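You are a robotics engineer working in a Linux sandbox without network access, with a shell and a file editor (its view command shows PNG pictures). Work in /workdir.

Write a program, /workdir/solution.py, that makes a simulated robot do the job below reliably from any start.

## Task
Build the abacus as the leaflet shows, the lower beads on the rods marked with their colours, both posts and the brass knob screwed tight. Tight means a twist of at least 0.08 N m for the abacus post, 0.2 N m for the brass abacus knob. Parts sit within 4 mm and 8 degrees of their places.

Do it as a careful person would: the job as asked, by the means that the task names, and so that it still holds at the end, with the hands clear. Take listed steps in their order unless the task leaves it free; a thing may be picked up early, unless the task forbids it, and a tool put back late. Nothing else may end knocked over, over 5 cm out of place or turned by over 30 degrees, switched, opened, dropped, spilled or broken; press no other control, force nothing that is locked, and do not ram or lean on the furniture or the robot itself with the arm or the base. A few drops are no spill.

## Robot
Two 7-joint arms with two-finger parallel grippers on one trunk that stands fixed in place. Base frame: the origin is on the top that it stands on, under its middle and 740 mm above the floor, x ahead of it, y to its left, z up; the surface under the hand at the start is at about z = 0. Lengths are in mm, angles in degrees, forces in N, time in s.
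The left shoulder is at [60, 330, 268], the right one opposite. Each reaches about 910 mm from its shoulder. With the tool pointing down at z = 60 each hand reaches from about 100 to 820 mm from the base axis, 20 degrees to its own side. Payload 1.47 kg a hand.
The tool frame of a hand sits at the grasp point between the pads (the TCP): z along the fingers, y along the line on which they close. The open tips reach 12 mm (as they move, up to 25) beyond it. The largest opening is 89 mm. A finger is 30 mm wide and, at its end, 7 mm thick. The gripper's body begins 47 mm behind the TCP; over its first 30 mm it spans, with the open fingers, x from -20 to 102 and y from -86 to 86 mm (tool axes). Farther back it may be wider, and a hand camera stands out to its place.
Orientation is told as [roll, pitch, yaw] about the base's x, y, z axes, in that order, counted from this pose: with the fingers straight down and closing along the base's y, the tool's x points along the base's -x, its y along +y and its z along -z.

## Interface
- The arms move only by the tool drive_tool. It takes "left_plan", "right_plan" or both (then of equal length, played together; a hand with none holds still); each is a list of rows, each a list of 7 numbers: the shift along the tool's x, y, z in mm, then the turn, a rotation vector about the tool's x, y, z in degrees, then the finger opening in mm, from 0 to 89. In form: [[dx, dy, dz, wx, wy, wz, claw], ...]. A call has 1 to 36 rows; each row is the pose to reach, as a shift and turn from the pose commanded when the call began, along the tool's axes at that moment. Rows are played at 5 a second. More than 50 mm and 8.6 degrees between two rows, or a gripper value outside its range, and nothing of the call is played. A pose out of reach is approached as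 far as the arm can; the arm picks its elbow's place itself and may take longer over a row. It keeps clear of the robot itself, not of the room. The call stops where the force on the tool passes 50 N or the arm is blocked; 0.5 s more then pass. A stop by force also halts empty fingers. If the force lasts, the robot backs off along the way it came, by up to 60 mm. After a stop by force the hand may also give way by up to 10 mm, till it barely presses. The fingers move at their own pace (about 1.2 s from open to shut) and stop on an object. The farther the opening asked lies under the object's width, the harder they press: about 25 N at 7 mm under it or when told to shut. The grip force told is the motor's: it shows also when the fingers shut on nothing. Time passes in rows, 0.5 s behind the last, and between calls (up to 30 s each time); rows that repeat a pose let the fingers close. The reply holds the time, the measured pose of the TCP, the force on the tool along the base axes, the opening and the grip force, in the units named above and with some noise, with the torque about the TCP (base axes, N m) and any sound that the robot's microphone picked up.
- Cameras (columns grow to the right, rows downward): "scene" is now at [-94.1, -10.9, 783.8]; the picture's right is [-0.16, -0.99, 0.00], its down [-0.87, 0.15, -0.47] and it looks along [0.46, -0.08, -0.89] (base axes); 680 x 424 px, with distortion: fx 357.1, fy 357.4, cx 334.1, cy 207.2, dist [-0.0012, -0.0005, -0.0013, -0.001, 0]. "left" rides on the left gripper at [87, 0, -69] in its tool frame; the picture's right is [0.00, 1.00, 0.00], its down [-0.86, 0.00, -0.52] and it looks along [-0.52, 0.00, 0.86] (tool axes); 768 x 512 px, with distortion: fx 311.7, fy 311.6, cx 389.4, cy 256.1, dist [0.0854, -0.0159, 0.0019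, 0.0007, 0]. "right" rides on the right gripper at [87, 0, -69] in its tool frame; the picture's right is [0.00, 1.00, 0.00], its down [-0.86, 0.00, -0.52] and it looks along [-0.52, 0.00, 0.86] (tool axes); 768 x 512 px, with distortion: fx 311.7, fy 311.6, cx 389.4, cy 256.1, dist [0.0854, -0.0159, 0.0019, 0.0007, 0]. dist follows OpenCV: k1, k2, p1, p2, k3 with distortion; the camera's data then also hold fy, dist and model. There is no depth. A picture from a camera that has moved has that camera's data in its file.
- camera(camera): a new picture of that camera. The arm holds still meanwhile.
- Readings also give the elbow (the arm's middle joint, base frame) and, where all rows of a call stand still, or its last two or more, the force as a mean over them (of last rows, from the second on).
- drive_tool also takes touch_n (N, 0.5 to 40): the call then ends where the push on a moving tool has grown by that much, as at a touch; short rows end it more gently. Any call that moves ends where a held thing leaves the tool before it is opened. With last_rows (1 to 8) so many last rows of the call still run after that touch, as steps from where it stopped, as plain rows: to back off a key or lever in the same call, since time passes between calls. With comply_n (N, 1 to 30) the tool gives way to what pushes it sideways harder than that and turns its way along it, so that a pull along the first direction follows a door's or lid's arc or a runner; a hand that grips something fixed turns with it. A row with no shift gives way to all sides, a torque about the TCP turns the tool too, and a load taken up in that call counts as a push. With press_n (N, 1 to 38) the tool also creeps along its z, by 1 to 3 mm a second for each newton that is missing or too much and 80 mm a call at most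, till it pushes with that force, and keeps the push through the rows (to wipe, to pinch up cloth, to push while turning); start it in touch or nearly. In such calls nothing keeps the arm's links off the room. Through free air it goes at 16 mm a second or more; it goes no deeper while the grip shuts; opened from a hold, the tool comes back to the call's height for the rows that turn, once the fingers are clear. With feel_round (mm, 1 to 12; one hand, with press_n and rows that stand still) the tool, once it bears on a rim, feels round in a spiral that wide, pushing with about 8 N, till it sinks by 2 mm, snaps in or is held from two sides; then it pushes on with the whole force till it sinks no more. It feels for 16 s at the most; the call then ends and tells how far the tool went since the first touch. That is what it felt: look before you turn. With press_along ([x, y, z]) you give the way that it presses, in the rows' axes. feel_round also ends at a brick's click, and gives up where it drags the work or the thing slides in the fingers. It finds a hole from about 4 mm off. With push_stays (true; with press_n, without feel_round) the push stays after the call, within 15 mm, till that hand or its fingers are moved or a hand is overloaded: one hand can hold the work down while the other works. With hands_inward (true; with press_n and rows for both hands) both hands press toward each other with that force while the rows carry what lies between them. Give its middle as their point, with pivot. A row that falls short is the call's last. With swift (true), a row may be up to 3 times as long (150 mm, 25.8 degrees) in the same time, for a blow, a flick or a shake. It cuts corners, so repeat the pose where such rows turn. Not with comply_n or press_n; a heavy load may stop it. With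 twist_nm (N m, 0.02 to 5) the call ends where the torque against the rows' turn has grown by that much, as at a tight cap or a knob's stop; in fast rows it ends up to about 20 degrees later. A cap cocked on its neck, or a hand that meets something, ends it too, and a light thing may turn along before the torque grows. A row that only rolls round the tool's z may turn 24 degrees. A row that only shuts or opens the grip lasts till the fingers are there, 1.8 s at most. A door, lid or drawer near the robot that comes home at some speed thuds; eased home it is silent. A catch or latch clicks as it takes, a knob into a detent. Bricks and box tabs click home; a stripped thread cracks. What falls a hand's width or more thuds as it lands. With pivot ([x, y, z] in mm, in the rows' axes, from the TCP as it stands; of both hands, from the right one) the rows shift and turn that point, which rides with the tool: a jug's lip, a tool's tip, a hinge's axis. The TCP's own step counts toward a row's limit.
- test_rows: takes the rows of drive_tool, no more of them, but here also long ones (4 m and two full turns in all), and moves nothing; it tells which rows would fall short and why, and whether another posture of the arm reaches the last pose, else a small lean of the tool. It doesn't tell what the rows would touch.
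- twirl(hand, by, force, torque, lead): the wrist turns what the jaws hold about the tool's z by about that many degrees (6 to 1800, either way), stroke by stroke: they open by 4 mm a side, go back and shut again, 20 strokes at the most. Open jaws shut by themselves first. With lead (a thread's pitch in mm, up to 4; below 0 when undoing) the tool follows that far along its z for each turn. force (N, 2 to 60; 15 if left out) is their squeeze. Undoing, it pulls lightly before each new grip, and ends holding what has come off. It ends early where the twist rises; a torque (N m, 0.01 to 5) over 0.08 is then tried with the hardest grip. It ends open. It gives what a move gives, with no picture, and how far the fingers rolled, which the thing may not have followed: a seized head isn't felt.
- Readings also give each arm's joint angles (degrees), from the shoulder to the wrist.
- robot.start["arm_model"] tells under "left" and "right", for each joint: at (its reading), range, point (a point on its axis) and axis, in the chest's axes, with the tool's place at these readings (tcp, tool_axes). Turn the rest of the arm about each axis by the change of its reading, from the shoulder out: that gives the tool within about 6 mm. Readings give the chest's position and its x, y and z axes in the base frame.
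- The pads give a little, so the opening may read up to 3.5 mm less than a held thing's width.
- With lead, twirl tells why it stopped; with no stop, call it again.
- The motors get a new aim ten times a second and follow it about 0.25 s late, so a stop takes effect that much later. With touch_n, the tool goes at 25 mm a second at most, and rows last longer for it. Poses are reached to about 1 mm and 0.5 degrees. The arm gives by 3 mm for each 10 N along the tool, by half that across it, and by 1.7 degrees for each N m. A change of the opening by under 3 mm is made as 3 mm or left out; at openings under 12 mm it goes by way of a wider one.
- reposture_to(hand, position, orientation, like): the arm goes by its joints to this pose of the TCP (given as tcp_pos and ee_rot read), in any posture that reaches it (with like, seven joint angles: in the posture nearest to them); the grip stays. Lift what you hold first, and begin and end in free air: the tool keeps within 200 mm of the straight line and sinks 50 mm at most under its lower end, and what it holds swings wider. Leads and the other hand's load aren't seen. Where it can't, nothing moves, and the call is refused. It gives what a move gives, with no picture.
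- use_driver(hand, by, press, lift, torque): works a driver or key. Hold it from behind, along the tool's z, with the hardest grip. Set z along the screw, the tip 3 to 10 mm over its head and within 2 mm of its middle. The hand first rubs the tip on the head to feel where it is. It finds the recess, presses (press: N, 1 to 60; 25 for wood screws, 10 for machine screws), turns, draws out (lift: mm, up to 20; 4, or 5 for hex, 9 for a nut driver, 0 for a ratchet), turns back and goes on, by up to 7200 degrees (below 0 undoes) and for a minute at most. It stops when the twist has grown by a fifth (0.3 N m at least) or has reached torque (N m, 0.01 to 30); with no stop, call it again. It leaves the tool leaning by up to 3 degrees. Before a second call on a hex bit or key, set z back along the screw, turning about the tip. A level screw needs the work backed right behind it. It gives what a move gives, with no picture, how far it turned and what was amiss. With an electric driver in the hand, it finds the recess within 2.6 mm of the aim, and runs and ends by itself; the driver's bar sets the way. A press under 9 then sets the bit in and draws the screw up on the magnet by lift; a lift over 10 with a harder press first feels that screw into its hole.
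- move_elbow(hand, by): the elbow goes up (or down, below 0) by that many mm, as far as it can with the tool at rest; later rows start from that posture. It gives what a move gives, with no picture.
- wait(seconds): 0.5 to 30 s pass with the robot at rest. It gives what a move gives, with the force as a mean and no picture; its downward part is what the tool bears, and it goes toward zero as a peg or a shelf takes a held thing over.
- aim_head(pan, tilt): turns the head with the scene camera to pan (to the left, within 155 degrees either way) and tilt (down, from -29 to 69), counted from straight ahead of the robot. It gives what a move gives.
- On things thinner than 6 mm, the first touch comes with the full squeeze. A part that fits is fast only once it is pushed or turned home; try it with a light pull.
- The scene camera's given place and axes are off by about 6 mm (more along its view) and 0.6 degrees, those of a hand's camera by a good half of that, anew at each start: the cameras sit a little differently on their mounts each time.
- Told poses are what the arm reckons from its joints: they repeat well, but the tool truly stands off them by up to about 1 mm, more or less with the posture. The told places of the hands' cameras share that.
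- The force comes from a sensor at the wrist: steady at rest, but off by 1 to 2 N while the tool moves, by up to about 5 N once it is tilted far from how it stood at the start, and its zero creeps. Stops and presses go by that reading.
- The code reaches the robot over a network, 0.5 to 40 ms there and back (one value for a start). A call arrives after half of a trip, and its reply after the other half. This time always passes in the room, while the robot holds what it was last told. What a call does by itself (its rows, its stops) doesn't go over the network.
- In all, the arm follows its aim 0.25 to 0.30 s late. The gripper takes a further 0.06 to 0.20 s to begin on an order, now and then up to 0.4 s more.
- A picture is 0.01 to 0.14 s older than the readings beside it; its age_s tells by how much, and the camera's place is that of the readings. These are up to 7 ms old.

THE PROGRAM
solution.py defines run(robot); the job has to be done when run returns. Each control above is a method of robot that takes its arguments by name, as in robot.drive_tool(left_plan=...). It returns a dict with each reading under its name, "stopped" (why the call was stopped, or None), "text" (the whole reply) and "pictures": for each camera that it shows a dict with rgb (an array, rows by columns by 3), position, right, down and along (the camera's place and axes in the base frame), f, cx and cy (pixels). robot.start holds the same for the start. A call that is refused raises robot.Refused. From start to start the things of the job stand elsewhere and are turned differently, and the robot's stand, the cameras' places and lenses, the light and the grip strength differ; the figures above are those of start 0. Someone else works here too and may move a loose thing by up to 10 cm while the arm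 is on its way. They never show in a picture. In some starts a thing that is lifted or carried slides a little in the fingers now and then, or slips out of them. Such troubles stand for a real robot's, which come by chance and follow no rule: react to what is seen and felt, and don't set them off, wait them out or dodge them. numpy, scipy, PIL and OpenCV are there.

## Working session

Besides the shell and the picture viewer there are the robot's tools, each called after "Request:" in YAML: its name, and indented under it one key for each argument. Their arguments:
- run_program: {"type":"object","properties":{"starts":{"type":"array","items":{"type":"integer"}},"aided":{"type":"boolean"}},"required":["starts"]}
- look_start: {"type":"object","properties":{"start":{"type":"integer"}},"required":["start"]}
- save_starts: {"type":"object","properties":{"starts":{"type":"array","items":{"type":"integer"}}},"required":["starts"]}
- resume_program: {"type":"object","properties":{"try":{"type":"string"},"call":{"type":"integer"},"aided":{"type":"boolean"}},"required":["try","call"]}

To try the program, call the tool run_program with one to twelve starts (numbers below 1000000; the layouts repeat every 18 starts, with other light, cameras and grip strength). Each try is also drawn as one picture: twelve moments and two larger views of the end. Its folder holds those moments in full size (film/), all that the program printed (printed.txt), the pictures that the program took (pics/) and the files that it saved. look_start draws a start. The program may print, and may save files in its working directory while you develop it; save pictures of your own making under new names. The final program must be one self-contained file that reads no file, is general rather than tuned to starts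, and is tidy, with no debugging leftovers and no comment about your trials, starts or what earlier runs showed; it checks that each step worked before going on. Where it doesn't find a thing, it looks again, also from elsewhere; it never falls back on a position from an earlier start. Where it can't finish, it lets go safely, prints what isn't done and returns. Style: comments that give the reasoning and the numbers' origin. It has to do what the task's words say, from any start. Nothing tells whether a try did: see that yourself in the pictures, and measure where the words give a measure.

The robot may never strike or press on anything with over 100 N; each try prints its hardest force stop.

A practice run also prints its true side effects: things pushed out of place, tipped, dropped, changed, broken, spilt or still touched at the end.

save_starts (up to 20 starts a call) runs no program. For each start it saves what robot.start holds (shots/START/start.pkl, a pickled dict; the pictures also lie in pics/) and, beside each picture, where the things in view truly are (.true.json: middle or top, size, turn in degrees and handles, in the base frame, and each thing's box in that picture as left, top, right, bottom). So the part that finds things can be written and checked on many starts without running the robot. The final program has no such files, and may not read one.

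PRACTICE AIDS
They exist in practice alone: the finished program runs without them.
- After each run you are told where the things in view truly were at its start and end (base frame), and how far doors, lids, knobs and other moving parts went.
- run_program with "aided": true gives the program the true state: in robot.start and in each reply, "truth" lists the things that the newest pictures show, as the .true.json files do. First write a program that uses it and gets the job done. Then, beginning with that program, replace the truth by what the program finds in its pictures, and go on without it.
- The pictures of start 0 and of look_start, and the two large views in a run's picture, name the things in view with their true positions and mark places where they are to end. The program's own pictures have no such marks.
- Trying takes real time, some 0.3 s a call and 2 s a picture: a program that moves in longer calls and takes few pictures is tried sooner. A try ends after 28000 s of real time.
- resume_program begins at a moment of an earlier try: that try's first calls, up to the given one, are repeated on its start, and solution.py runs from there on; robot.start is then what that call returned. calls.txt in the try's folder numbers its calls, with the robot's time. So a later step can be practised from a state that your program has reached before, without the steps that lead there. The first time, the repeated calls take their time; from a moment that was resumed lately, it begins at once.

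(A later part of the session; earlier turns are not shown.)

Request:
run_program:
  starts: [0,1,2,3,4,5,6,7,8,9,10,11]
  aided: true

```text
start 0: the program ran to its end; ended at 954 s after 237 calls; force stops 0; side effects: none; picture: runs/032_start0/film.png
truly, at the start (base frame, mm): toy abacus base middle [380.0, -98.0, 103.0], turned -90.0 degrees; green abacus bead middle [197.0, -161.0, 10.0], turned -179.0 degrees; green abacus bead middle [356.0, 79.0, 10.0], turned -21.0 degrees; green abacus bead middle [239.0, -105.0, 10.0], turned -108.0 degrees; green abacus bead middle [295.0, 263.0, 10.0], turned 117.0 degrees; yellow abacus bead middle [76.0, -198.0, 10.0], turned -72.0 degrees; yellow abacus bead middle [294.0, -21.0, 10.0], turned 100.0 degrees; yellow abacus bead middle [524.0, -153.0, 10.0], turned -136.0 degrees; yellow abacus bead middle [76.0, 222.0, 10.0], turned 172.0 degrees; blue abacus bead middle [104.0, 84.0, 10.0], turned -24.0 degrees; blue abacus bead middle [448.0, -451.0, 10.0], turned 137.0 degrees; blue abacus bead middle [213.0, 18.0, 10.0], turned -172.0 degrees; blue abacus bead middle [379.0, 256.0, 10.0], turned -140.0 degrees; red abacus bead middle [196.0, -386.0, 10.0], turned 123.0 degrees; red abacus bead middle [142.0, 184.0, 10.0], turned -100.0 degrees; red abacus bead middle [501.0, 28.0, 10.0], turned 97.0 degrees
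truly, at the end (base frame, mm): toy abacus base middle [380.0, -98.0, 103.0], turned -90.0 degrees; green abacus bead middle [197.0, -161.0, 10.0], turned -179.0 degrees; green abacus bead middle [356.0, 79.0, 10.0], turned -21.0 degrees; green abacus bead middle [239.0, -105.0, 10.0], turned -108.0 degrees; green abacus bead middle [295.0, 263.0, 10.0], turned 117.0 degrees; yellow abacus bead middle [76.0, -198.0, 10.0], turned -72.0 degrees; yellow abacus bead middle [294.0, -21.0, 10.0], turned 100.0 degrees; yellow abacus bead middle [524.0, -153.0, 10.0], turned -136.0 degrees; yellow abacus bead middle [76.0, 222.0, 10.0], turned 172.0 degrees; blue abacus bead middle [104.0, 84.0, 10.0], turned -24.0 degrees; blue abacus bead middle [448.0, -451.0, 10.0], turned 137.0 degrees; blue abacus bead middle [213.0, 18.0, 10.0], turned -172.0 degrees; blue abacus bead middle [379.0, 256.0, 10.0], turned -140.0 degrees; red abacus bead middle [196.0, -386.0, 10.0], turned 123.0 degrees; red abacus bead middle [142.0, 184.0, 10.0], turned -100.0 degrees; red abacus bead middle [501.0, 28.0, 10.0], turned 97.0 degrees
53 MODE 0
99 Trying again: DEV DROP high True
507 Trying again: no grip on a post part
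952 Stopped: dev time. Not mounted: post, beam.

start 1: the program ran to its end; ended at 957 s after 507 calls; force stops 0; side effects: none; picture: runs/032_start1/film.png
truly, at the start (base frame, mm): toy abacus base middle [470.0, -23.0, 103.0], turned -126.0 degrees; green abacus bead middle [414.0, 376.0, 10.0], turned 80.0 degrees; green abacus bead middle [197.0, 304.0, 10.0], turned -71.0 degrees; green abacus bead middle [506.0, -197.0, 10.0], turned 125.0 degrees; green abacus bead middle [299.0, -19.0, 10.0], turned -76.0 degrees; yellow abacus bead middle [264.0, -252.0, 10.0], turned 58.0 degrees; yellow abacus bead middle [189.0, -321.0, 10.0], turned -83.0 degrees; yellow abacus bead middle [170.0, 0.0, 10.0], turned -175.0 degrees; yellow abacus bead middle [273.0, 375.0, 10.0], turned 38.0 degrees; blue abacus bead middle [206.0, 142.0, 10.0], turned -86.0 degrees; blue abacus bead middle [412.0, -226.0, 10.0], turned 98.0 degrees; blue abacus bead middle [480.0, 184.0, 10.0], turned -131.0 degrees; blue abacus bead middle [326.0, 154.0, 10.0], turned -69.0 degrees; red abacus bead middle [287.0, -369.0, 10.0], turned 18.0 degrees; red abacus bead middle [389.0, 314.0, 10.0], turned 79.0 degrees; red abacus bead middle [240.0, 241.0, 10.0], turned 63.0 degrees
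truly, at the end (base frame, mm): toy abacus base middle [470.0, -23.0, 103.0], turned -126.0 degrees; green abacus bead middle [496.0, 13.0, 102.0], turned -134.0 degrees; green abacus bead middle [495.0, 12.0, 82.0], turned -75.0 degrees; green abacus bead middle [495.0, 13.0, 62.0], turned -138.0 degrees; green abacus bead middle [495.0, 13.0, 42.0], turned -73.0 degrees; yellow abacus bead middle [264.0, -252.0, 10.0], turned 58.0 degrees; yellow abacus bead middle [189.0, -321.0, 10.0], turned -83.0 degrees; yellow abacus bead middle [170.0, 0.0, 10.0], turned -175.0 degrees; yellow abacus bead middle [273.0, 375.0, 10.0], turned 38.0 degrees; blue abacus bead middle [205.0, 142.0, 10.0], turned -86.0 degrees; blue abacus bead middle [412.0, -226.0, 10.0], turned 98.0 degrees; blue abacus bead middle [480.0, 184.0, 10.0], turned -131.0 degrees; blue abacus bead middle [326.0, 154.0, 10.0], turned -69.0 degrees; red abacus bead middle [287.0, -369.0, 10.0], turned 18.0 degrees; red abacus bead middle [389.0, 314.0, 10.0], turned 79.0 degrees; red abacus bead middle [240.0, 241.0, 10.0], turned 63.0 degrees
53 MODE 1
92 Trying again: DEV DROP plate True
117 grasp green 0 [414 376   0] pic 16
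139 Trying again: DEV DROP lean True
197 grasp green 0 [ 556 -133    0] pic 22
218 Trying again: DEV DROP tilt True
248 grasp green 0 [290 153   0] pic 26
271 Trying again: DEV DROP lean True
292 grasp green 0 [ 449 -126   16] pic 30
338 grasp green 0 [283 116   0] pic 35
384 grasp green 0 [199 304   0] pic 39
422 grasp green 0 [259  39   0] pic 42
460 grasp askew 37 [237 143   4] pic 46
491 grasp green 0 [255  38   0] pic 49
543 Trying again: DEV DROP tilt True
solution.py:1874: UserWarning: Gimbal lock detected. Setting third angle to zero since it is not possible to uniquely determine all angles.
  r = f(self, *a, **k); L(f'{name}:', show(self, a, r), f'({_time.process_time()-t:.1f}s)'); return r
562 grasp askew 90 [284  72   4] pic 57
599 grasp knob 0 [341  34   0] pic 60
618 Trying again: DEV DROP tilt True
805 Trying again: no grip on a knob part
955 Stopped: dev time. Not mounted: knob.

start 2: the program ran to its end; ended at 952 s after 523 calls; force stops 0; side effects: none; picture: runs/032_start2/film.png
truly, at the start (base frame, mm): toy abacus base middle [413.0, -140.0, 103.0], turned 97.0 degrees; green abacus bead middle [-32.0, 118.0, 10.0], turned 83.0 degrees; green abacus bead middle [178.0, 119.0, 10.0], turned -96.0 degrees; green abacus bead middle [302.0, -429.0, 10.0], turned 109.0 degrees; green abacus bead middle [291.0, 65.0, 10.0], turned -143.0 degrees; yellow abacus bead middle [260.0, -172.0, 10.0], turned -118.0 degrees; yellow abacus bead middle [296.0, -53.0, 10.0], turned -43.0 degrees; yellow abacus bead middle [173.0, -17.0, 10.0], turned -44.0 degrees; blue abacus bead middle [331.0, 133.0, 10.0], turned 73.0 degrees; blue abacus bead middle [281.0, -266.0, 10.0], turned -9.0 degrees; blue abacus bead middle [104.0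, 230.0, 10.0], turned 96.0 degrees; blue abacus bead middle [278.0, 314.0, 10.0], turned 70.0 degrees; red abacus bead middle [220.0, -439.0, 10.0], turned -114.0 degrees; red abacus bead middle [62.0, -64.0, 10.0], turned 170.0 degrees; red abacus bead middle [402.0, 98.0, 10.0], turned -93.0 degrees; white abacus beam middle [483.0, 197.0, 6.0], turned -167.0 degrees
truly, at the end (base frame, mm): toy abacus base middle [413.0, -140.0, 103.0], turned 97.0 degrees; green abacus bead middle [418.0, -184.0, 42.0], turned 169.0 degrees; green abacus bead middle [418.0, -184.0, 102.0], turned -86.0 degrees; green abacus bead middle [418.0, -184.0, 62.0], turned -107.0 degrees; green abacus bead middle [418.0, -185.0, 82.0], turned 164.0 degrees; yellow abacus bead middle [115.0, -428.0, 10.0], turned -144.0 degrees; yellow abacus bead middle [260.0, -172.0, 10.0], turned -118.0 degrees; yellow abacus bead middle [297.0, -52.0, 10.0], turned -40.0 degrees; yellow abacus bead middle [173.0, -17.0, 10.0], turned -44.0 degrees; blue abacus bead middle [331.0, 133.0, 10.0], turned 73.0 degrees; blue abacus bead middle [281.0, -266.0, 10.0], turned -9.0 degrees; blue abacus bead middle [104.0, 230.0, 10.0], turned 96.0 degrees; blue abacus bead middle [278.0, 314.0, 10.0], turned 70.0 degrees; red abacus bead middle [220.0, -439.0, 10.0], turned -114.0 degrees; red abacus bead middle [62.0, -64.0, 10.0], turned 170.0 degrees; red abacus bead middle [402.0, 98.0, 10.0], turned -93.0 degrees
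52 MODE 1
100 Trying again: DEV DROP plate True
125 grasp green 0 [292  65   0] pic 17
147 Trying again: DEV DROP lean True
165 grasp green 0 [178 119   0] pic 21
189 Trying again: DEV DROP tilt True
220 grasp green 0 [-31 118   0] pic 25
243 Trying again: DEV DROP lean True
261 grasp green 0 [279 -82   0] pic 29
299 grasp green 0 [ 383 -239   16] pic 33
344 grasp askew 36 [331 165   4] pic 37
382 grasp green 0 [262  36   0] pic 40
638 grasp askew 91 [267 184   8] pic 71
672 grasp green 0 [224 158   0] pic 74
714 Trying again: stopped in row 7 (right hand): the held thing left the tool; the commanded pose is now the measured one
solution.py:1874: UserWarning: Gimbal lock detected. Setting third angle to zero since it is not possible to uniquely determine all angles.
  r = f(self, *a, **k); L(f'{name}:', show(self, a, r), f'({_time.process_time()-t:.1f}s)'); return r
747 grasp upturned 180 [ 207 -162    0] pic 83
945 Trying again: no grip on a knob part
952 Stopped: dev time. Not mounted: knob.

start 3: the program ran to its end; ended at 954 s after 481 calls; force stops 0; side effects: none; picture: runs/032_start3/film.png
truly, at the start (base frame, mm): toy abacus base middle [398.0, -176.0, 103.0], turned 6.0 degrees; green abacus bead middle [396.0, 116.0, 10.0], turned -138.0 degrees; green abacus bead middle [159.0, -151.0, 10.0], turned 68.0 degrees; green abacus bead middle [117.0, -533.0, 10.0], turned 75.0 degrees; green abacus bead middle [346.0, -42.0, 10.0], turned -144.0 degrees; yellow abacus bead middle [371.0, -323.0, 10.0], turned -36.0 degrees; yellow abacus bead middle [292.0, -304.0, 10.0], turned 25.0 degrees; yellow abacus bead middle [234.0, -240.0, 10.0], turned 155.0 degrees; yellow abacus bead middle [194.0, -5.0, 10.0], turned 64.0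 degrees; blue abacus bead middle [484.0, -23.0, 10.0], turned 124.0 degrees; blue abacus bead middle [223.0, -319.0, 10.0], turned 127.0 degrees; blue abacus bead middle [232.0, -169.0, 10.0], turned 60.0 degrees; blue abacus bead middle [353.0, 17.0, 10.0], turned 175.0 degrees; red abacus bead middle [334.0, -423.0, 10.0], turned -160.0 degrees; red abacus bead middle [121.0, 44.0, 10.0], turned -162.0 degrees; red abacus bead middle [320.0, 220.0, 10.0], turned -168.0 degrees
truly, at the end (base frame, mm): toy abacus base middle [398.0, -176.0, 103.0], turned 6.0 degrees; green abacus bead middle [396.0, 116.0, 10.0], turned -138.0 degrees; green abacus bead middle [159.0, -151.0, 10.0], turned 68.0 degrees; green abacus bead middle [346.0, -42.0, 10.0], turned -144.0 degrees; yellow abacus bead middle [371.0, -323.0, 10.0], turned -36.0 degrees; yellow abacus bead middle [292.0, -304.0, 10.0], turned 25.0 degrees; yellow abacus bead middle [234.0, -240.0, 10.0], turned 155.0 degrees; yellow abacus bead middle [194.0, -5.0, 10.0], turned 64.0 degrees; blue abacus bead middle [484.0, -23.0, 10.0], turned 124.0 degrees; blue abacus bead middle [223.0, -319.0, 10.0], turned 127.0 degrees; blue abacus bead middle [232.0, -169.0, 10.0], turned 60.0 degrees; blue abacus bead middle [353.0, 17.0, 10.0], turned 175.0 degrees; red abacus bead middle [338.0, -421.0, 10.0], turned -162.0 degrees; red abacus bead middle [121.0, 44.0, 10.0], turned -162.0 degrees; red abacus bead middle [320.0, 220.0, 10.0], turned -168.0 degrees; white abacus beam middle [493.0, 142.0, 6.0], turned 83.0 degrees
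53 MODE 2
94 Trying again: DEV DROP tilt True
107 grasp knob 0 [ 239 -614    0] pic 16
130 Trying again: DEV DROP tilt True
142 grasp upturned 180 [ 286 -586    0] pic 20
solution.py:1874: UserWarning: Gimbal lock detected. Setting third angle to zero since it is not possible to uniquely determine all angles.
  r = f(self, *a, **k); L(f'{name}:', show(self, a, r), f'({_time.process_time()-t:.1f}s)'); return r
180 grasp knob 0 [ 339 -601    0] pic 24
198 Trying again: DEV DROP lean True
499 Trying again: no grip on a knob part
954 Stopped: dev time. Not mounted: knob.

start 4: the program ran to its end; ended at 264 s after 156 calls; force stops 0; side effects: sb knob is still touched; picture: runs/032_start4/film.png
truly, at the start (base frame, mm): toy abacus base middle [328.0, -121.0, 103.0], turned -164.0 degrees; green abacus bead middle [353.0, 81.0, 10.0], turned -5.0 degrees; green abacus bead middle [436.0, 63.0, 10.0], turned -40.0 degrees; green abacus bead middle [155.0, -323.0, 10.0], turned 129.0 degrees; green abacus bead middle [56.0, 78.0, 10.0], turned 5.0 degrees; yellow abacus bead middle [157.0, -218.0, 10.0], turned 73.0 degrees; yellow abacus bead middle [507.0, -160.0, 10.0], turned 86.0 degrees; yellow abacus bead middle [628.0, -344.0, 10.0], turned -18.0 degrees; yellow abacus bead middle [191.0, 191.0, 10.0], turned -169.0 degrees; blue abacus bead middle [409.0, -4.0, 10.0], turned -2.0 degrees; blue abacus bead middle [185.0, 50.0, 10.0], turned 28.0 degrees; blue abacus bead middle [495.0, -53.0, 10.0], turned -36.0 degrees; red abacus bead middle [242.0, -249.0, 10.0], turned 4.0 degrees; red abacus bead middle [526.0, 33.0, 10.0], turned 78.0 degrees; red abacus bead middle [373.0, 326.0, 10.0], turned 68.0 degrees; white abacus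 beam middle [473.0, 208.0, 6.0], turned 16.0 degrees
truly, at the end (base frame, mm): toy abacus base middle [328.0, -121.0, 103.0], turned -164.0 degrees; green abacus bead middle [353.0, 81.0, 10.0], turned -5.0 degrees; green abacus bead middle [436.0, 63.0, 10.0], turned -40.0 degrees; green abacus bead middle [56.0, 78.0, 10.0], turned 5.0 degrees; yellow abacus bead middle [157.0, -218.0, 10.0], turned 73.0 degrees; yellow abacus bead middle [507.0, -160.0, 10.0], turned 86.0 degrees; yellow abacus bead middle [628.0, -344.0, 10.0], turned -18.0 degrees; yellow abacus bead middle [191.0, 191.0, 10.0], turned -169.0 degrees; blue abacus bead middle [409.0, -4.0, 10.0], turned -2.0 degrees; blue abacus bead middle [185.0, 50.0, 10.0], turned 28.0 degrees; blue abacus bead middle [495.0, -53.0, 10.0], turned -36.0 degrees; red abacus bead middle [242.0, -249.0, 10.0], turned 4.0 degrees; red abacus bead middle [526.0, 33.0, 10.0], turned 78.0 degrees; red abacus bead middle [373.0, 326.0, 10.0], turned 68.0 degrees; white abacus beam middle [473.0, 208.0, 6.0], turned 16.0 degrees; black abacus rail middle [380.0, -382.0, 7.0], turned 82.0 degrees
52 MODE 2
93 Trying again: DEV DROP tilt True
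104 grasp upturned 180 [ 454 -509    0] pic 16
solution.py:1874: UserWarning: Gimbal lock detected. Setting third angle to zero since it is not possible to uniquely determine all angles.
  r = f(self, *a, **k); L(f'{name}:', show(self, a, r), f'({_time.process_time()-t:.1f}s)'); return r
141 grasp knob 0 [ 443 -477    0] pic 20
158 Trying again: DEV DROP tilt True
196 Trying another grip: no clear way for the right arm
235 Trying another grip: no clear way for the right arm
242 grasp askew 90 [ 483 -386    4] pic 30
250 Trying again: no clear way for the right arm
250 Trying again: no clear way for the right arm
250 Trying again: no clear way for the right arm
250 Trying again: no clear way for the right arm
250 Trying again: no clear way for the right arm
250 Trying again: no clear way for the right arm
250 Trying again: no clear way for the right arm
250 Stopped: the knob part defies every attempt. Not mounted: knob.

start 5: the program ran to its end; ended at 940 s after 459 calls; force stops 0; side effects: none; picture: runs/032_start5/film.png
truly, at the start (base frame, mm): toy abacus base middle [297.0, -86.0, 103.0], turned -91.0 degrees; green abacus bead middle [180.0, -2.0, 10.0], turned 47.0 degrees; green abacus bead middle [118.0, -121.0, 10.0], turned 133.0 degrees; green abacus bead middle [203.0, -337.0, 10.0], turned -102.0 degrees; green abacus bead middle [435.0, -13.0, 10.0], turned 56.0 degrees; yellow abacus bead middle [163.0, -200.0, 10.0], turned 12.0 degrees; yellow abacus bead middle [386.0, -418.0, 10.0], turned 78.0 degrees; yellow abacus bead middle [347.0, 140.0, 10.0], turned -41.0 degrees; blue abacus bead middle [357.0, 78.0, 10.0], turned -78.0 degrees; blue abacus bead middle [135.0, -267.0, 10.0], turned 145.0 degrees; blue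 abacus bead middle [156.0, 195.0, 10.0], turned 118.0 degrees; blue abacus bead middle [87.0, 45.0, 10.0], turned -179.0 degrees; red abacus bead middle [477.0, -383.0, 10.0], turned 89.0 degrees; red abacus bead middle [257.0, 102.0, 10.0], turned 85.0 degrees; red abacus bead middle [251.0, 157.0, 10.0], turned -10.0 degrees; white abacus beam middle [426.0, -182.0, 6.0], turned 86.0 degrees
truly, at the end (base frame, mm): toy abacus base middle [297.0, -86.0, 103.0], turned -91.0 degrees; green abacus bead middle [180.0, -2.0, 10.0], turned 47.0 degrees; green abacus bead middle [118.0, -121.0, 10.0], turned 133.0 degrees; green abacus bead middle [203.0, -337.0, 10.0], turned -102.0 degrees; green abacus bead middle [447.0, -13.0, 10.0], turned 47.0 degrees; yellow abacus bead middle [163.0, -200.0, 10.0], turned 12.0 degrees; yellow abacus bead middle [154.0, -445.0, 10.0], turned 2.0 degrees; yellow abacus bead middle [386.0, -419.0, 10.0], turned 78.0 degrees; yellow abacus bead middle [347.0, 140.0, 10.0], turned -41.0 degrees; blue abacus bead middle [357.0, 78.0, 10.0], turned -78.0 degrees; blue abacus bead middle [135.0, -267.0, 10.0], turned 145.0 degrees; blue abacus bead middle [156.0, 195.0, 10.0], turned 118.0 degrees; blue abacus bead middle [87.0, 45.0, 10.0], turned -179.0 degrees; red abacus bead middle [477.0, -383.0, 10.0], turned 89.0 degrees; red abacus bead middle [257.0, 102.0, 10.0], turned 85.0 degrees; red abacus bead middle [251.0, 157.0, 10.0], turned -10.0 degrees
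54 MODE 0
99 Trying again: DEV DROP high True
278 grasp fallen 0 [ 482 -348    0] pic 23
348 grasp fallen 1 [ 580 -440    0] pic 26
376 Trying again: DEV DROP lean True
518 grasp fallen 9 [ 359 -364    8] pic 32
575 grasp fallen 0 [ 420 -520    0] pic 34
681 Trying again: the post part does not go on
768 Trying again: the post part does not go on
935 Stopped: the post neither gets tight nor comes off. Not mounted: post, beam.

start 6: the program ran to its end; ended at 959 s after 497 calls; force stops 0; side effects: none; picture: runs/032_start6/film.png
truly, at the start (base frame, mm): toy abacus base middle [344.0, -197.0, 103.0], turned -88.0 degrees; green abacus bead middle [218.0, 40.0, 10.0], turned 148.0 degrees; green abacus bead middle [469.0, -95.0, 10.0], turned -148.0 degrees; green abacus bead middle [482.0, -351.0, 10.0], turned -16.0 degrees; green abacus bead middle [94.0, -2.0, 10.0], turned -37.0 degrees; yellow abacus bead middle [207.0, -341.0, 10.0], turned -118.0 degrees; yellow abacus bead middle [571.0, -523.0, 10.0], turned 50.0 degrees; yellow abacus bead middle [184.0, -100.0, 10.0], turned 120.0 degrees; yellow abacus bead middle [169.0, 115.0, 10.0], turned 62.0 degrees; blue abacus bead middle [236.0, -175.0, 10.0], turned -163.0 degrees; blue abacus bead middle [112.0, -188.0, 10.0], turned 129.0 degrees; blue abacus bead middle [286.0, -22.0, 10.0], turned 23.0 degrees; blue abacus bead middle [372.0, -5.0, 10.0], turned 85.0 degrees; red abacus bead middle [205.0, -577.0, 10.0], turned 61.0 degrees; red abacus bead middle [294.0, 253.0, 10.0], turned -36.0 degrees; red abacus bead middle [305.0, 190.0, 10.0], turned 175.0 degrees
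truly, at the end (base frame, mm): toy abacus base middle [344.0, -197.0, 103.0], turned -88.0 degrees; green abacus bead middle [218.0, 40.0, 10.0], turned 148.0 degrees; green abacus bead middle [469.0, -95.0, 10.0], turned -148.0 degrees; green abacus bead middle [482.0, -351.0, 10.0], turned -16.0 degrees; green abacus bead middle [94.0, -2.0, 10.0], turned -37.0 degrees; yellow abacus bead middle [207.0, -341.0, 10.0], turned -118.0 degrees; yellow abacus bead middle [576.0, -514.0, 10.0], turned 43.0 degrees; yellow abacus bead middle [184.0, -100.0, 10.0], turned 120.0 degrees; yellow abacus bead middle [169.0, 115.0, 10.0], turned 62.0 degrees; blue abacus bead middle [236.0, -175.0, 10.0], turned -163.0 degrees; blue abacus bead middle [112.0, -188.0, 10.0], turned 129.0 degrees; blue abacus bead middle [286.0, -22.0, 10.0], turned 23.0 degrees; blue abacus bead middle [372.0, -5.0, 10.0], turned 85.0 degrees; red abacus bead middle [205.0, -577.0, 10.0], turned 61.0 degrees; red abacus bead middle [294.0, 253.0, 10.0], turned -36.0 degrees; red abacus bead middle [305.0, 190.0, 10.0], turned 175.0 degrees
51 MODE 2
108 Trying again: DEV DROP tilt True
solution.py:1874: UserWarning: Gimbal lock detected. Setting third angle to zero since it is not possible to uniquely determine all angles.
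  r = f(self, *a, **k); L(f'{name}:', show(self, a, r), f'({_time.process_time()-t:.1f}s)'); return r
124 grasp knob 0 [ 285 -632    0] pic 20
141 Trying again: DEV DROP tilt True
157 grasp knob 0 [ 573 -366    0] pic 24
164 Trying again: the fingers missed the knob part
178 grasp knob 0 [ 576 -438    0] pic 27
197 Trying again: DEV DROP lean True
226 grasp askew 90 [ 553 -556    4] pic 33
256 grasp knob 0 [ 543 -595    0] pic 36
274 Trying again: DEV DROP tilt True
290 grasp upturned 180 [ 635 -503    0] pic 40
338 grasp askew 90 [ 499 -595    4] pic 45
372 grasp knob 0 [ 493 -595    0] pic 48
391 Trying again: DEV DROP tilt True
594 Trying another grip: no clear way for the left arm
606 Trying again: no grip on a knob part
951 Stopped: dev time. Not mounted: knob.

start 7: the program ran to its end; ended at 955 s after 515 calls; force stops 0; side effects: none; picture: runs/032_start7/film.png
truly, at the start (base frame, mm): toy abacus base middle [407.0, -99.0, 103.0], turned -89.0 degrees; green abacus bead middle [231.0, 121.0, 10.0], turned -27.0 degrees; green abacus bead middle [550.0, 220.0, 10.0], turned 109.0 degrees; green abacus bead middle [78.0, -142.0, 10.0], turned -130.0 degrees; green abacus bead middle [75.0, 118.0, 10.0], turned 19.0 degrees; yellow abacus bead middle [312.0, -267.0, 10.0], turned 87.0 degrees; yellow abacus bead middle [387.0, 71.0, 10.0], turned -24.0 degrees; yellow abacus bead middle [227.0, -9.0, 10.0], turned 100.0 degrees; yellow abacus bead middle [367.0, 160.0, 10.0], turned 45.0 degrees; blue abacus bead middle [555.0, 18.0, 10.0], turned -76.0 degrees; blue abacus bead middle [638.0, -309.0, 10.0], turned 47.0 degrees; blue abacus bead middle [224.0, 336.0, 10.0], turned -107.0 degrees; blue abacus bead middle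 [286.0, -140.0, 10.0], turned -162.0 degrees; red abacus bead middle [543.0, -100.0, 10.0], turned 66.0 degrees; red abacus bead middle [166.0, 213.0, 10.0], turned -161.0 degrees; red abacus bead middle [250.0, 195.0, 10.0], turned 118.0 degrees
truly, at the end (base frame, mm): toy abacus base middle [407.0, -99.0, 103.0], turned -89.0 degrees; green abacus bead middle [406.0, -56.0, 42.0], turned 43.0 degrees; green abacus bead middle [406.0, -55.0, 82.0], turned 129.0 degrees; green abacus bead middle [406.0, -56.0, 62.0], turned 154.0 degrees; green abacus bead middle [406.0, -55.0, 102.0], turned 141.0 degrees; yellow abacus bead middle [312.0, -266.0, 10.0], turned 87.0 degrees; yellow abacus bead middle [387.0, 71.0, 10.0], turned -24.0 degrees; yellow abacus bead middle [226.0, -11.0, 10.0], turned 99.0 degrees; yellow abacus bead middle [367.0, 160.0, 10.0], turned 45.0 degrees; blue abacus bead middle [555.0, 18.0, 10.0], turned -76.0 degrees; blue abacus bead middle [638.0, -309.0, 10.0], turned 47.0 degrees; blue abacus bead middle [224.0, 336.0, 10.0], turned -107.0 degrees; blue abacus bead middle [286.0, -140.0, 10.0], turned -162.0 degrees; red abacus bead middle [543.0, -100.0, 10.0], turned 66.0 degrees; red abacus bead middle [166.0, 213.0, 10.0], turned -161.0 degrees; red abacus bead middle [250.0, 195.0, 10.0], turned 118.0 degrees
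54 MODE 1
95 Trying again: DEV DROP plate True
123 grasp green 0 [551 219   0] pic 16
145 Trying again: DEV DROP lean True
174 grasp green 0 [ 75 118   0] pic 20
197 Trying again: DEV DROP tilt True
219 grasp green 0 [ 352 -312    0] pic 24
241 Trying again: DEV DROP lean True
340 grasp green 0 [ 450 -193   16] pic 35
382 grasp green 0 [  79 -141    0] pic 39
418 grasp green 0 [ 180 -121    0] pic 42
544 grasp askew 30 [258  -1   3] pic 54
581 grasp green 0 [297 -38   0] pic 57
650 grasp askew 55 [ 291 -285    7] pic 64
683 grasp green 0 [ 185 -120    0] pic 67
734 Trying again: DEV DROP tilt True
752 grasp knob 0 [281  57   0] pic 75
770 Trying again: DEV DROP tilt True
solution.py:1874: UserWarning: Gimbal lock detected. Setting third angle to zero since it is not possible to uniquely determine all angles.
  r = f(self, *a, **k); L(f'{name}:', show(self, a, r), f'({_time.process_time()-t:.1f}s)'); return r
803 grasp upturned 180 [250  12   0] pic 80
916 Trying again: no grip on a knob part
952 Stopped: dev time. Not mounted: knob.

start 8: the program ran to its end; ended at 955 s after 492 calls; force stops 0; side effects: none; picture: runs/032_start8/film.png
truly, at the start (base frame, mm): toy abacus base middle [436.0, -206.0, 103.0], turned -94.0 degrees; green abacus bead middle [547.0, -232.0, 10.0], turned 116.0 degrees; green abacus bead middle [295.0, -306.0, 10.0], turned 138.0 degrees; green abacus bead middle [204.0, -461.0, 10.0], turned 103.0 degrees; green abacus bead middle [357.0, -53.0, 10.0], turned 96.0 degrees; yellow abacus bead middle [523.0, -586.0, 10.0], turned -21.0 degrees; yellow abacus bead middle [254.0, -374.0, 10.0], turned 34.0 degrees; yellow abacus bead middle [178.0, -392.0, 10.0], turned 135.0 degrees; yellow abacus bead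 middle [118.0, 58.0, 10.0], turned -67.0 degrees; blue abacus bead middle [273.0, -50.0, 10.0], turned -98.0 degrees; blue abacus bead middle [233.0, -255.0, 10.0], turned 175.0 degrees; blue abacus bead middle [319.0, 16.0, 10.0], turned 171.0 degrees; blue abacus bead middle [246.0, -110.0, 10.0], turned -6.0 degrees; red abacus bead middle [338.0, -175.0, 10.0], turned 30.0 degrees; red abacus bead middle [528.0, -47.0, 10.0], turned -5.0 degrees; red abacus bead middle [537.0, -158.0, 10.0], turned 153.0 degrees
truly, at the end (base frame, mm): toy abacus base middle [436.0, -206.0, 103.0], turned -94.0 degrees; green abacus bead middle [516.0, -175.0, 16.0], turned -76.0 degrees; green abacus bead middle [439.0, -161.0, 82.0], turned -165.0 degrees; green abacus bead middle [439.0, -161.0, 62.0], turned -85.0 degrees; green abacus bead middle [439.0, -162.0, 42.0], turned 111.0 degrees; yellow abacus bead middle [523.0, -586.0, 10.0], turned -21.0 degrees; yellow abacus bead middle [254.0, -374.0, 10.0], turned 34.0 degrees; yellow abacus bead middle [178.0, -392.0, 10.0], turned 135.0 degrees; yellow abacus bead middle [118.0, 58.0, 10.0], turned -67.0 degrees; blue abacus bead middle [273.0, -50.0, 10.0], turned -98.0 degrees; blue abacus bead middle [233.0, -255.0, 10.0], turned 175.0 degrees; blue abacus bead middle [319.0, 16.0, 10.0], turned 171.0 degrees; blue abacus bead middle [247.0, -111.0, 10.0], turned -7.0 degrees; red abacus bead middle [338.0, -175.0, 10.0], turned 30.0 degrees; red abacus bead middle [528.0, -47.0, 10.0], turned -5.0 degrees; red abacus bead middle [538.0, -157.0, 10.0], turned 154.0 degrees
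52 MODE 1
89 Trying again: DEV DROP plate True
113 grasp green 0 [ 296 -307    0] pic 16
134 Trying again: DEV DROP lean True
154 grasp green 0 [ 548 -234    0] pic 20
176 Trying again: DEV DROP tilt True
194 grasp green 0 [ 157 -766    0] pic 24
215 Trying again: DEV DROP lean True
236 grasp green 0 [ 486 -114   16] pic 28
284 grasp green 0 [ 205 -462    0] pic 33
319 grasp green 0 [ 261 -600    0] pic 36
667 grasp askew 56 [224 -93   7] pic 73
701 grasp green 0 [222 118   0] pic 76
953 Stopped: dev time. Not mounted: green, knob.

start 9: the program ran to its end; ended at 820 s after 496 calls; force stops 0; side effects: none; picture: runs/032_start9/film.png
truly, at the start (base frame, mm): toy abacus base middle [457.0, 389.0, 103.0], turned 180.0 degrees; green abacus bead middle [544.0, 211.0, 10.0], turned -62.0 degrees; green abacus bead middle [230.0, 217.0, 10.0], turned -163.0 degrees; green abacus bead middle [327.0, 174.0, 10.0], turned 90.0 degrees; green abacus bead middle [308.0, 512.0, 10.0], turned 116.0 degrees; yellow abacus bead middle [393.0, -232.0, 10.0], turned 169.0 degrees; yellow abacus bead middle [96.0, -57.0, 10.0], turned 31.0 degrees; yellow abacus bead middle [289.0, 70.0, 10.0], turned -68.0 degrees; yellow abacus bead middle [215.0, 294.0, 10.0], turned -127.0 degrees; blue abacus bead middle [525.0, 53.0, 10.0], turned -1.0 degrees; blue abacus bead middle [474.0, 248.0, 10.0], turned 86.0 degrees; blue abacus bead middle [396.0, 201.0, 10.0], turned -9.0 degrees; red abacus bead middle [148.0, 48.0, 10.0], turned -23.0 degrees; red abacus bead middle [418.0, 588.0, 10.0], turned 157.0 degrees; white abacus beam middle [522.0, 613.0, 6.0], turned 115.0 degrees; black abacus rail middle [341.0, -103.0, 7.0], turned -14.0 degrees
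truly, at the end (base frame, mm): toy abacus base middle [457.0, 389.0, 103.0], turned 180.0 degrees; green abacus bead middle [544.0, 211.0, 10.0], turned -62.0 degrees; green abacus bead middle [230.0, 217.0, 10.0], turned -163.0 degrees; green abacus bead middle [327.0, 174.0, 10.0], turned 90.0 degrees; green abacus bead middle [308.0, 512.0, 10.0], turned 116.0 degrees; yellow abacus bead middle [393.0, -232.0, 10.0], turned 169.0 degrees; yellow abacus bead middle [96.0, -57.0, 10.0], turned 31.0 degrees; yellow abacus bead middle [289.0, 70.0, 10.0], turned -68.0 degrees; yellow abacus bead middle [215.0, 294.0, 10.0], turned -127.0 degrees; blue abacus bead middle [525.0, 53.0, 10.0], turned -1.0 degrees; blue abacus bead middle [474.0, 248.0, 10.0], turned 86.0 degrees; blue abacus bead middle [397.0, 206.0, 10.0], turned -6.0 degrees; red abacus bead middle [148.0, 48.0, 10.0], turned -23.0 degrees; red abacus bead middle [418.0, 588.0, 10.0], turned 157.0 degrees; white abacus beam middle [522.0, 613.0, 6.0], turned 115.0 degrees; black abacus rail middle [341.0, -103.0, 7.0], turned -14.0 degrees
50 MODE 2
95 Trying again: DEV DROP tilt True
110 grasp knob 0 [395  58   0] pic 16
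117 Trying again: the fingers missed the knob part
131 grasp knob 0 [345  33   0] pic 19
149 Trying again: DEV DROP tilt True
163 grasp knob 0 [343  28   0] pic 23
182 Trying again: DEV DROP lean True
197 grasp upturned 180 [411 125   0] pic 27
solution.py:1874: UserWarning: Gimbal lock detected. Setting third angle to zero since it is not possible to uniquely determine all angles.
  r = f(self, *a, **k); L(f'{name}:', show(self, a, r), f'({_time.process_time()-t:.1f}s)'); return r
260 grasp askew 90 [381   0   4] pic 33
291 grasp knob 0 [384   7   0] pic 36
310 Trying again: DEV DROP tilt True
364 grasp upturned 180 [431 136   0] pic 45
371 Trying again: stopped in row 6 (left hand): the held thing left the tool; the commanded pose is now the measured one
413 grasp upturned 180 [412  67   0] pic 51
552 Trying again: no grip on a knob part
682 Trying again: no grip on a knob part
812 Trying again: no grip on a knob part
812 Stopped: the knob part defies every attempt. Not mounted: knob.

start 10: the program ran to its end; ended at 953 s after 589 calls; force stops 0; side effects: none; picture: runs/032_start10/film.png
truly, at the start (base frame, mm): toy abacus base middle [417.0, 26.0, 103.0], turned -85.0 degrees; green abacus bead middle [232.0, 293.0, 10.0], turned -24.0 degrees; green abacus bead middle [122.0, 125.0, 10.0], turned 169.0 degrees; green abacus bead middle [305.0, -366.0, 10.0], turned -146.0 degrees; green abacus bead middle [304.0, 252.0, 10.0], turned -34.0 degrees; yellow abacus bead middle [520.0, -91.0, 10.0], turned 60.0 degrees; yellow abacus bead middle [186.0, 141.0, 10.0], turned -23.0 degrees; yellow abacus bead middle [62.0, -207.0, 10.0], turned -19.0 degrees; yellow abacus bead middle [257.0, 411.0, 10.0], turned -60.0 degrees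; blue abacus bead middle [420.0, 296.0, 10.0], turned -160.0 degrees; blue abacus bead middle [300.0, -288.0, 10.0], turned -156.0 degrees; blue abacus bead middle [443.0, 406.0, 10.0], turned 97.0 degrees; blue abacus bead middle [142.0, 228.0, 10.0], turned 179.0 degrees; red abacus bead middle [210.0, -83.0, 10.0], turned 105.0 degrees; red abacus bead middle [311.0, 1.0, 10.0], turned 8.0 degrees; red abacus bead middle [516.0, 138.0, 10.0], turned -129.0 degrees
truly, at the end (base frame, mm): toy abacus base middle [417.0, 26.0, 103.0], turned -85.0 degrees; green abacus bead middle [232.0, 293.0, 10.0], turned -24.0 degrees; green abacus bead middle [122.0, 125.0, 10.0], turned 169.0 degrees; green abacus bead middle [305.0, -366.0, 10.0], turned -146.0 degrees; green abacus bead middle [304.0, 252.0, 10.0], turned -34.0 degrees; yellow abacus bead middle [520.0, -91.0, 10.0], turned 60.0 degrees; yellow abacus bead middle [186.0, 141.0, 10.0], turned -23.0 degrees; yellow abacus bead middle [62.0, -207.0, 10.0], turned -19.0 degrees; yellow abacus bead middle [257.0, 411.0, 10.0], turned -60.0 degrees; blue abacus bead middle [420.0, 296.0, 10.0], turned -160.0 degrees; blue abacus bead middle [300.0, -288.0, 10.0], turned -156.0 degrees; blue abacus bead middle [443.0, 406.0, 10.0], turned 97.0 degrees; blue abacus bead middle [142.0, 228.0, 10.0], turned 179.0 degrees; red abacus bead middle [210.0, -83.0, 10.0], turned 105.0 degrees; red abacus bead middle [311.0, 1.0, 10.0], turned 8.0 degrees; red abacus bead middle [516.0, 138.0, 10.0], turned -129.0 degrees
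51 MODE 2
90 Trying again: DEV DROP tilt True
103 grasp upturned 180 [326 -87   0] pic 16
solution.py:1874: UserWarning: Gimbal lock detected. Setting third angle to zero since it is not possible to uniquely determine all angles.
  r = f(self, *a, **k); L(f'{name}:', show(self, a, r), f'({_time.process_time()-t:.1f}s)'); return r
250 Trying again: no grip on a knob part
364 Trying again: no grip on a knob part
485 Trying again: no grip on a knob part
604 Trying again: no grip on a knob part
720 Trying again: no grip on a knob part
832 Trying again: no grip on a knob part
944 Trying again: no grip on a knob part
950 Stopped: dev time. Not mounted: knob.

start 11: the program ran to its end; ended at 762 s after 404 calls; force stops 0; side effects: sb green2 on the floor; picture: runs/032_start11/film.png
truly, at the start (base frame, mm): toy abacus base middle [410.0, -80.0, 103.0], turned -90.0 degrees; green abacus bead middle [545.0, 44.0, 10.0], turned -4.0 degrees; green abacus bead middle [535.0, 239.0, 10.0], turned -81.0 degrees; green abacus bead middle [321.0, -408.0, 10.0], turned 152.0 degrees; green abacus bead middle [327.0, -114.0, 10.0], turned 21.0 degrees; yellow abacus bead middle [507.0, -257.0, 10.0], turned -27.0 degrees; yellow abacus bead middle [473.0, -504.0, 10.0], turned 49.0 degrees; yellow abacus bead middle [183.0, -334.0, 10.0], turned -101.0 degrees; yellow abacus bead middle [174.0, 111.0, 10.0], turned 115.0 degrees; blue abacus bead middle [315.0, 70.0, 10.0], turned 128.0 degrees; blue abacus bead middle [227.0, -95.0, 10.0], turned -156.0 degrees; blue abacus bead middle [319.0, 264.0, 10.0], turned -106.0 degrees; blue abacus bead middle [469.0, 324.0, 10.0], turned -66.0 degrees; red abacus bead middle [242.0, 40.0, 10.0],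 turned -68.0 degrees; red abacus bead middle [371.0, 144.0, 10.0], turned 17.0 degrees; red abacus bead middle [547.0, 149.0, 10.0], turned 134.0 degrees
truly, at the end (base frame, mm): toy abacus base middle [410.0, -80.0, 103.0], turned -90.0 degrees; green abacus bead middle [410.0, -36.0, 82.0], turned 120.0 degrees; green abacus bead middle [410.0, -37.0, 42.0], turned -42.0 degrees; green abacus bead middle [409.0, -36.0, 62.0], turned 79.0 degrees; yellow abacus bead middle [507.0, -257.0, 10.0], turned -27.0 degrees; yellow abacus bead middle [473.0, -504.0, 10.0], turned 49.0 degrees; yellow abacus bead middle [183.0, -334.0, 10.0], turned -101.0 degrees; yellow abacus bead middle [174.0, 111.0, 10.0], turned 115.0 degrees; blue abacus bead middle [315.0, 70.0, 10.0], turned 128.0 degrees; blue abacus bead middle [226.0, -95.0, 10.0], turned -155.0 degrees; blue abacus bead middle [319.0, 264.0, 10.0], turned -106.0 degrees; blue abacus bead middle [469.0, 324.0, 10.0], turned -66.0 degrees; red abacus bead middle [242.0, 40.0, 10.0], turned -68.0 degrees; red abacus bead middle [371.0, 144.0, 10.0], turned 17.0 degrees; red abacus bead middle [548.0, 149.0, 10.0], turned 134.0 degrees; white abacus beam middle [483.0, 97.0, 6.0], turned -91.0 degrees
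51 MODE 1
108 Trying again: DEV DROP plate True
132 grasp green 0 [545  44   0] pic 19
156 Trying again: DEV DROP lean True
185 grasp green 0 [536 240   0] pic 23
210 Trying again: DEV DROP tilt True
233 grasp green 0 [ 326 -113    0] pic 27
254 Trying again: DEV DROP lean True
274 grasp green 0 [319   5   0] pic 31
328 grasp askew 56 [255 -94   7] pic 35
369 grasp green 0 [ 297 -157    0] pic 38
416 grasp askew 33 [517 145   3] pic 42
451 grasp green 0 [257 164   0] pic 45
756 Stopped: no green part is to be found within reach. Not mounted: green, knob.
```

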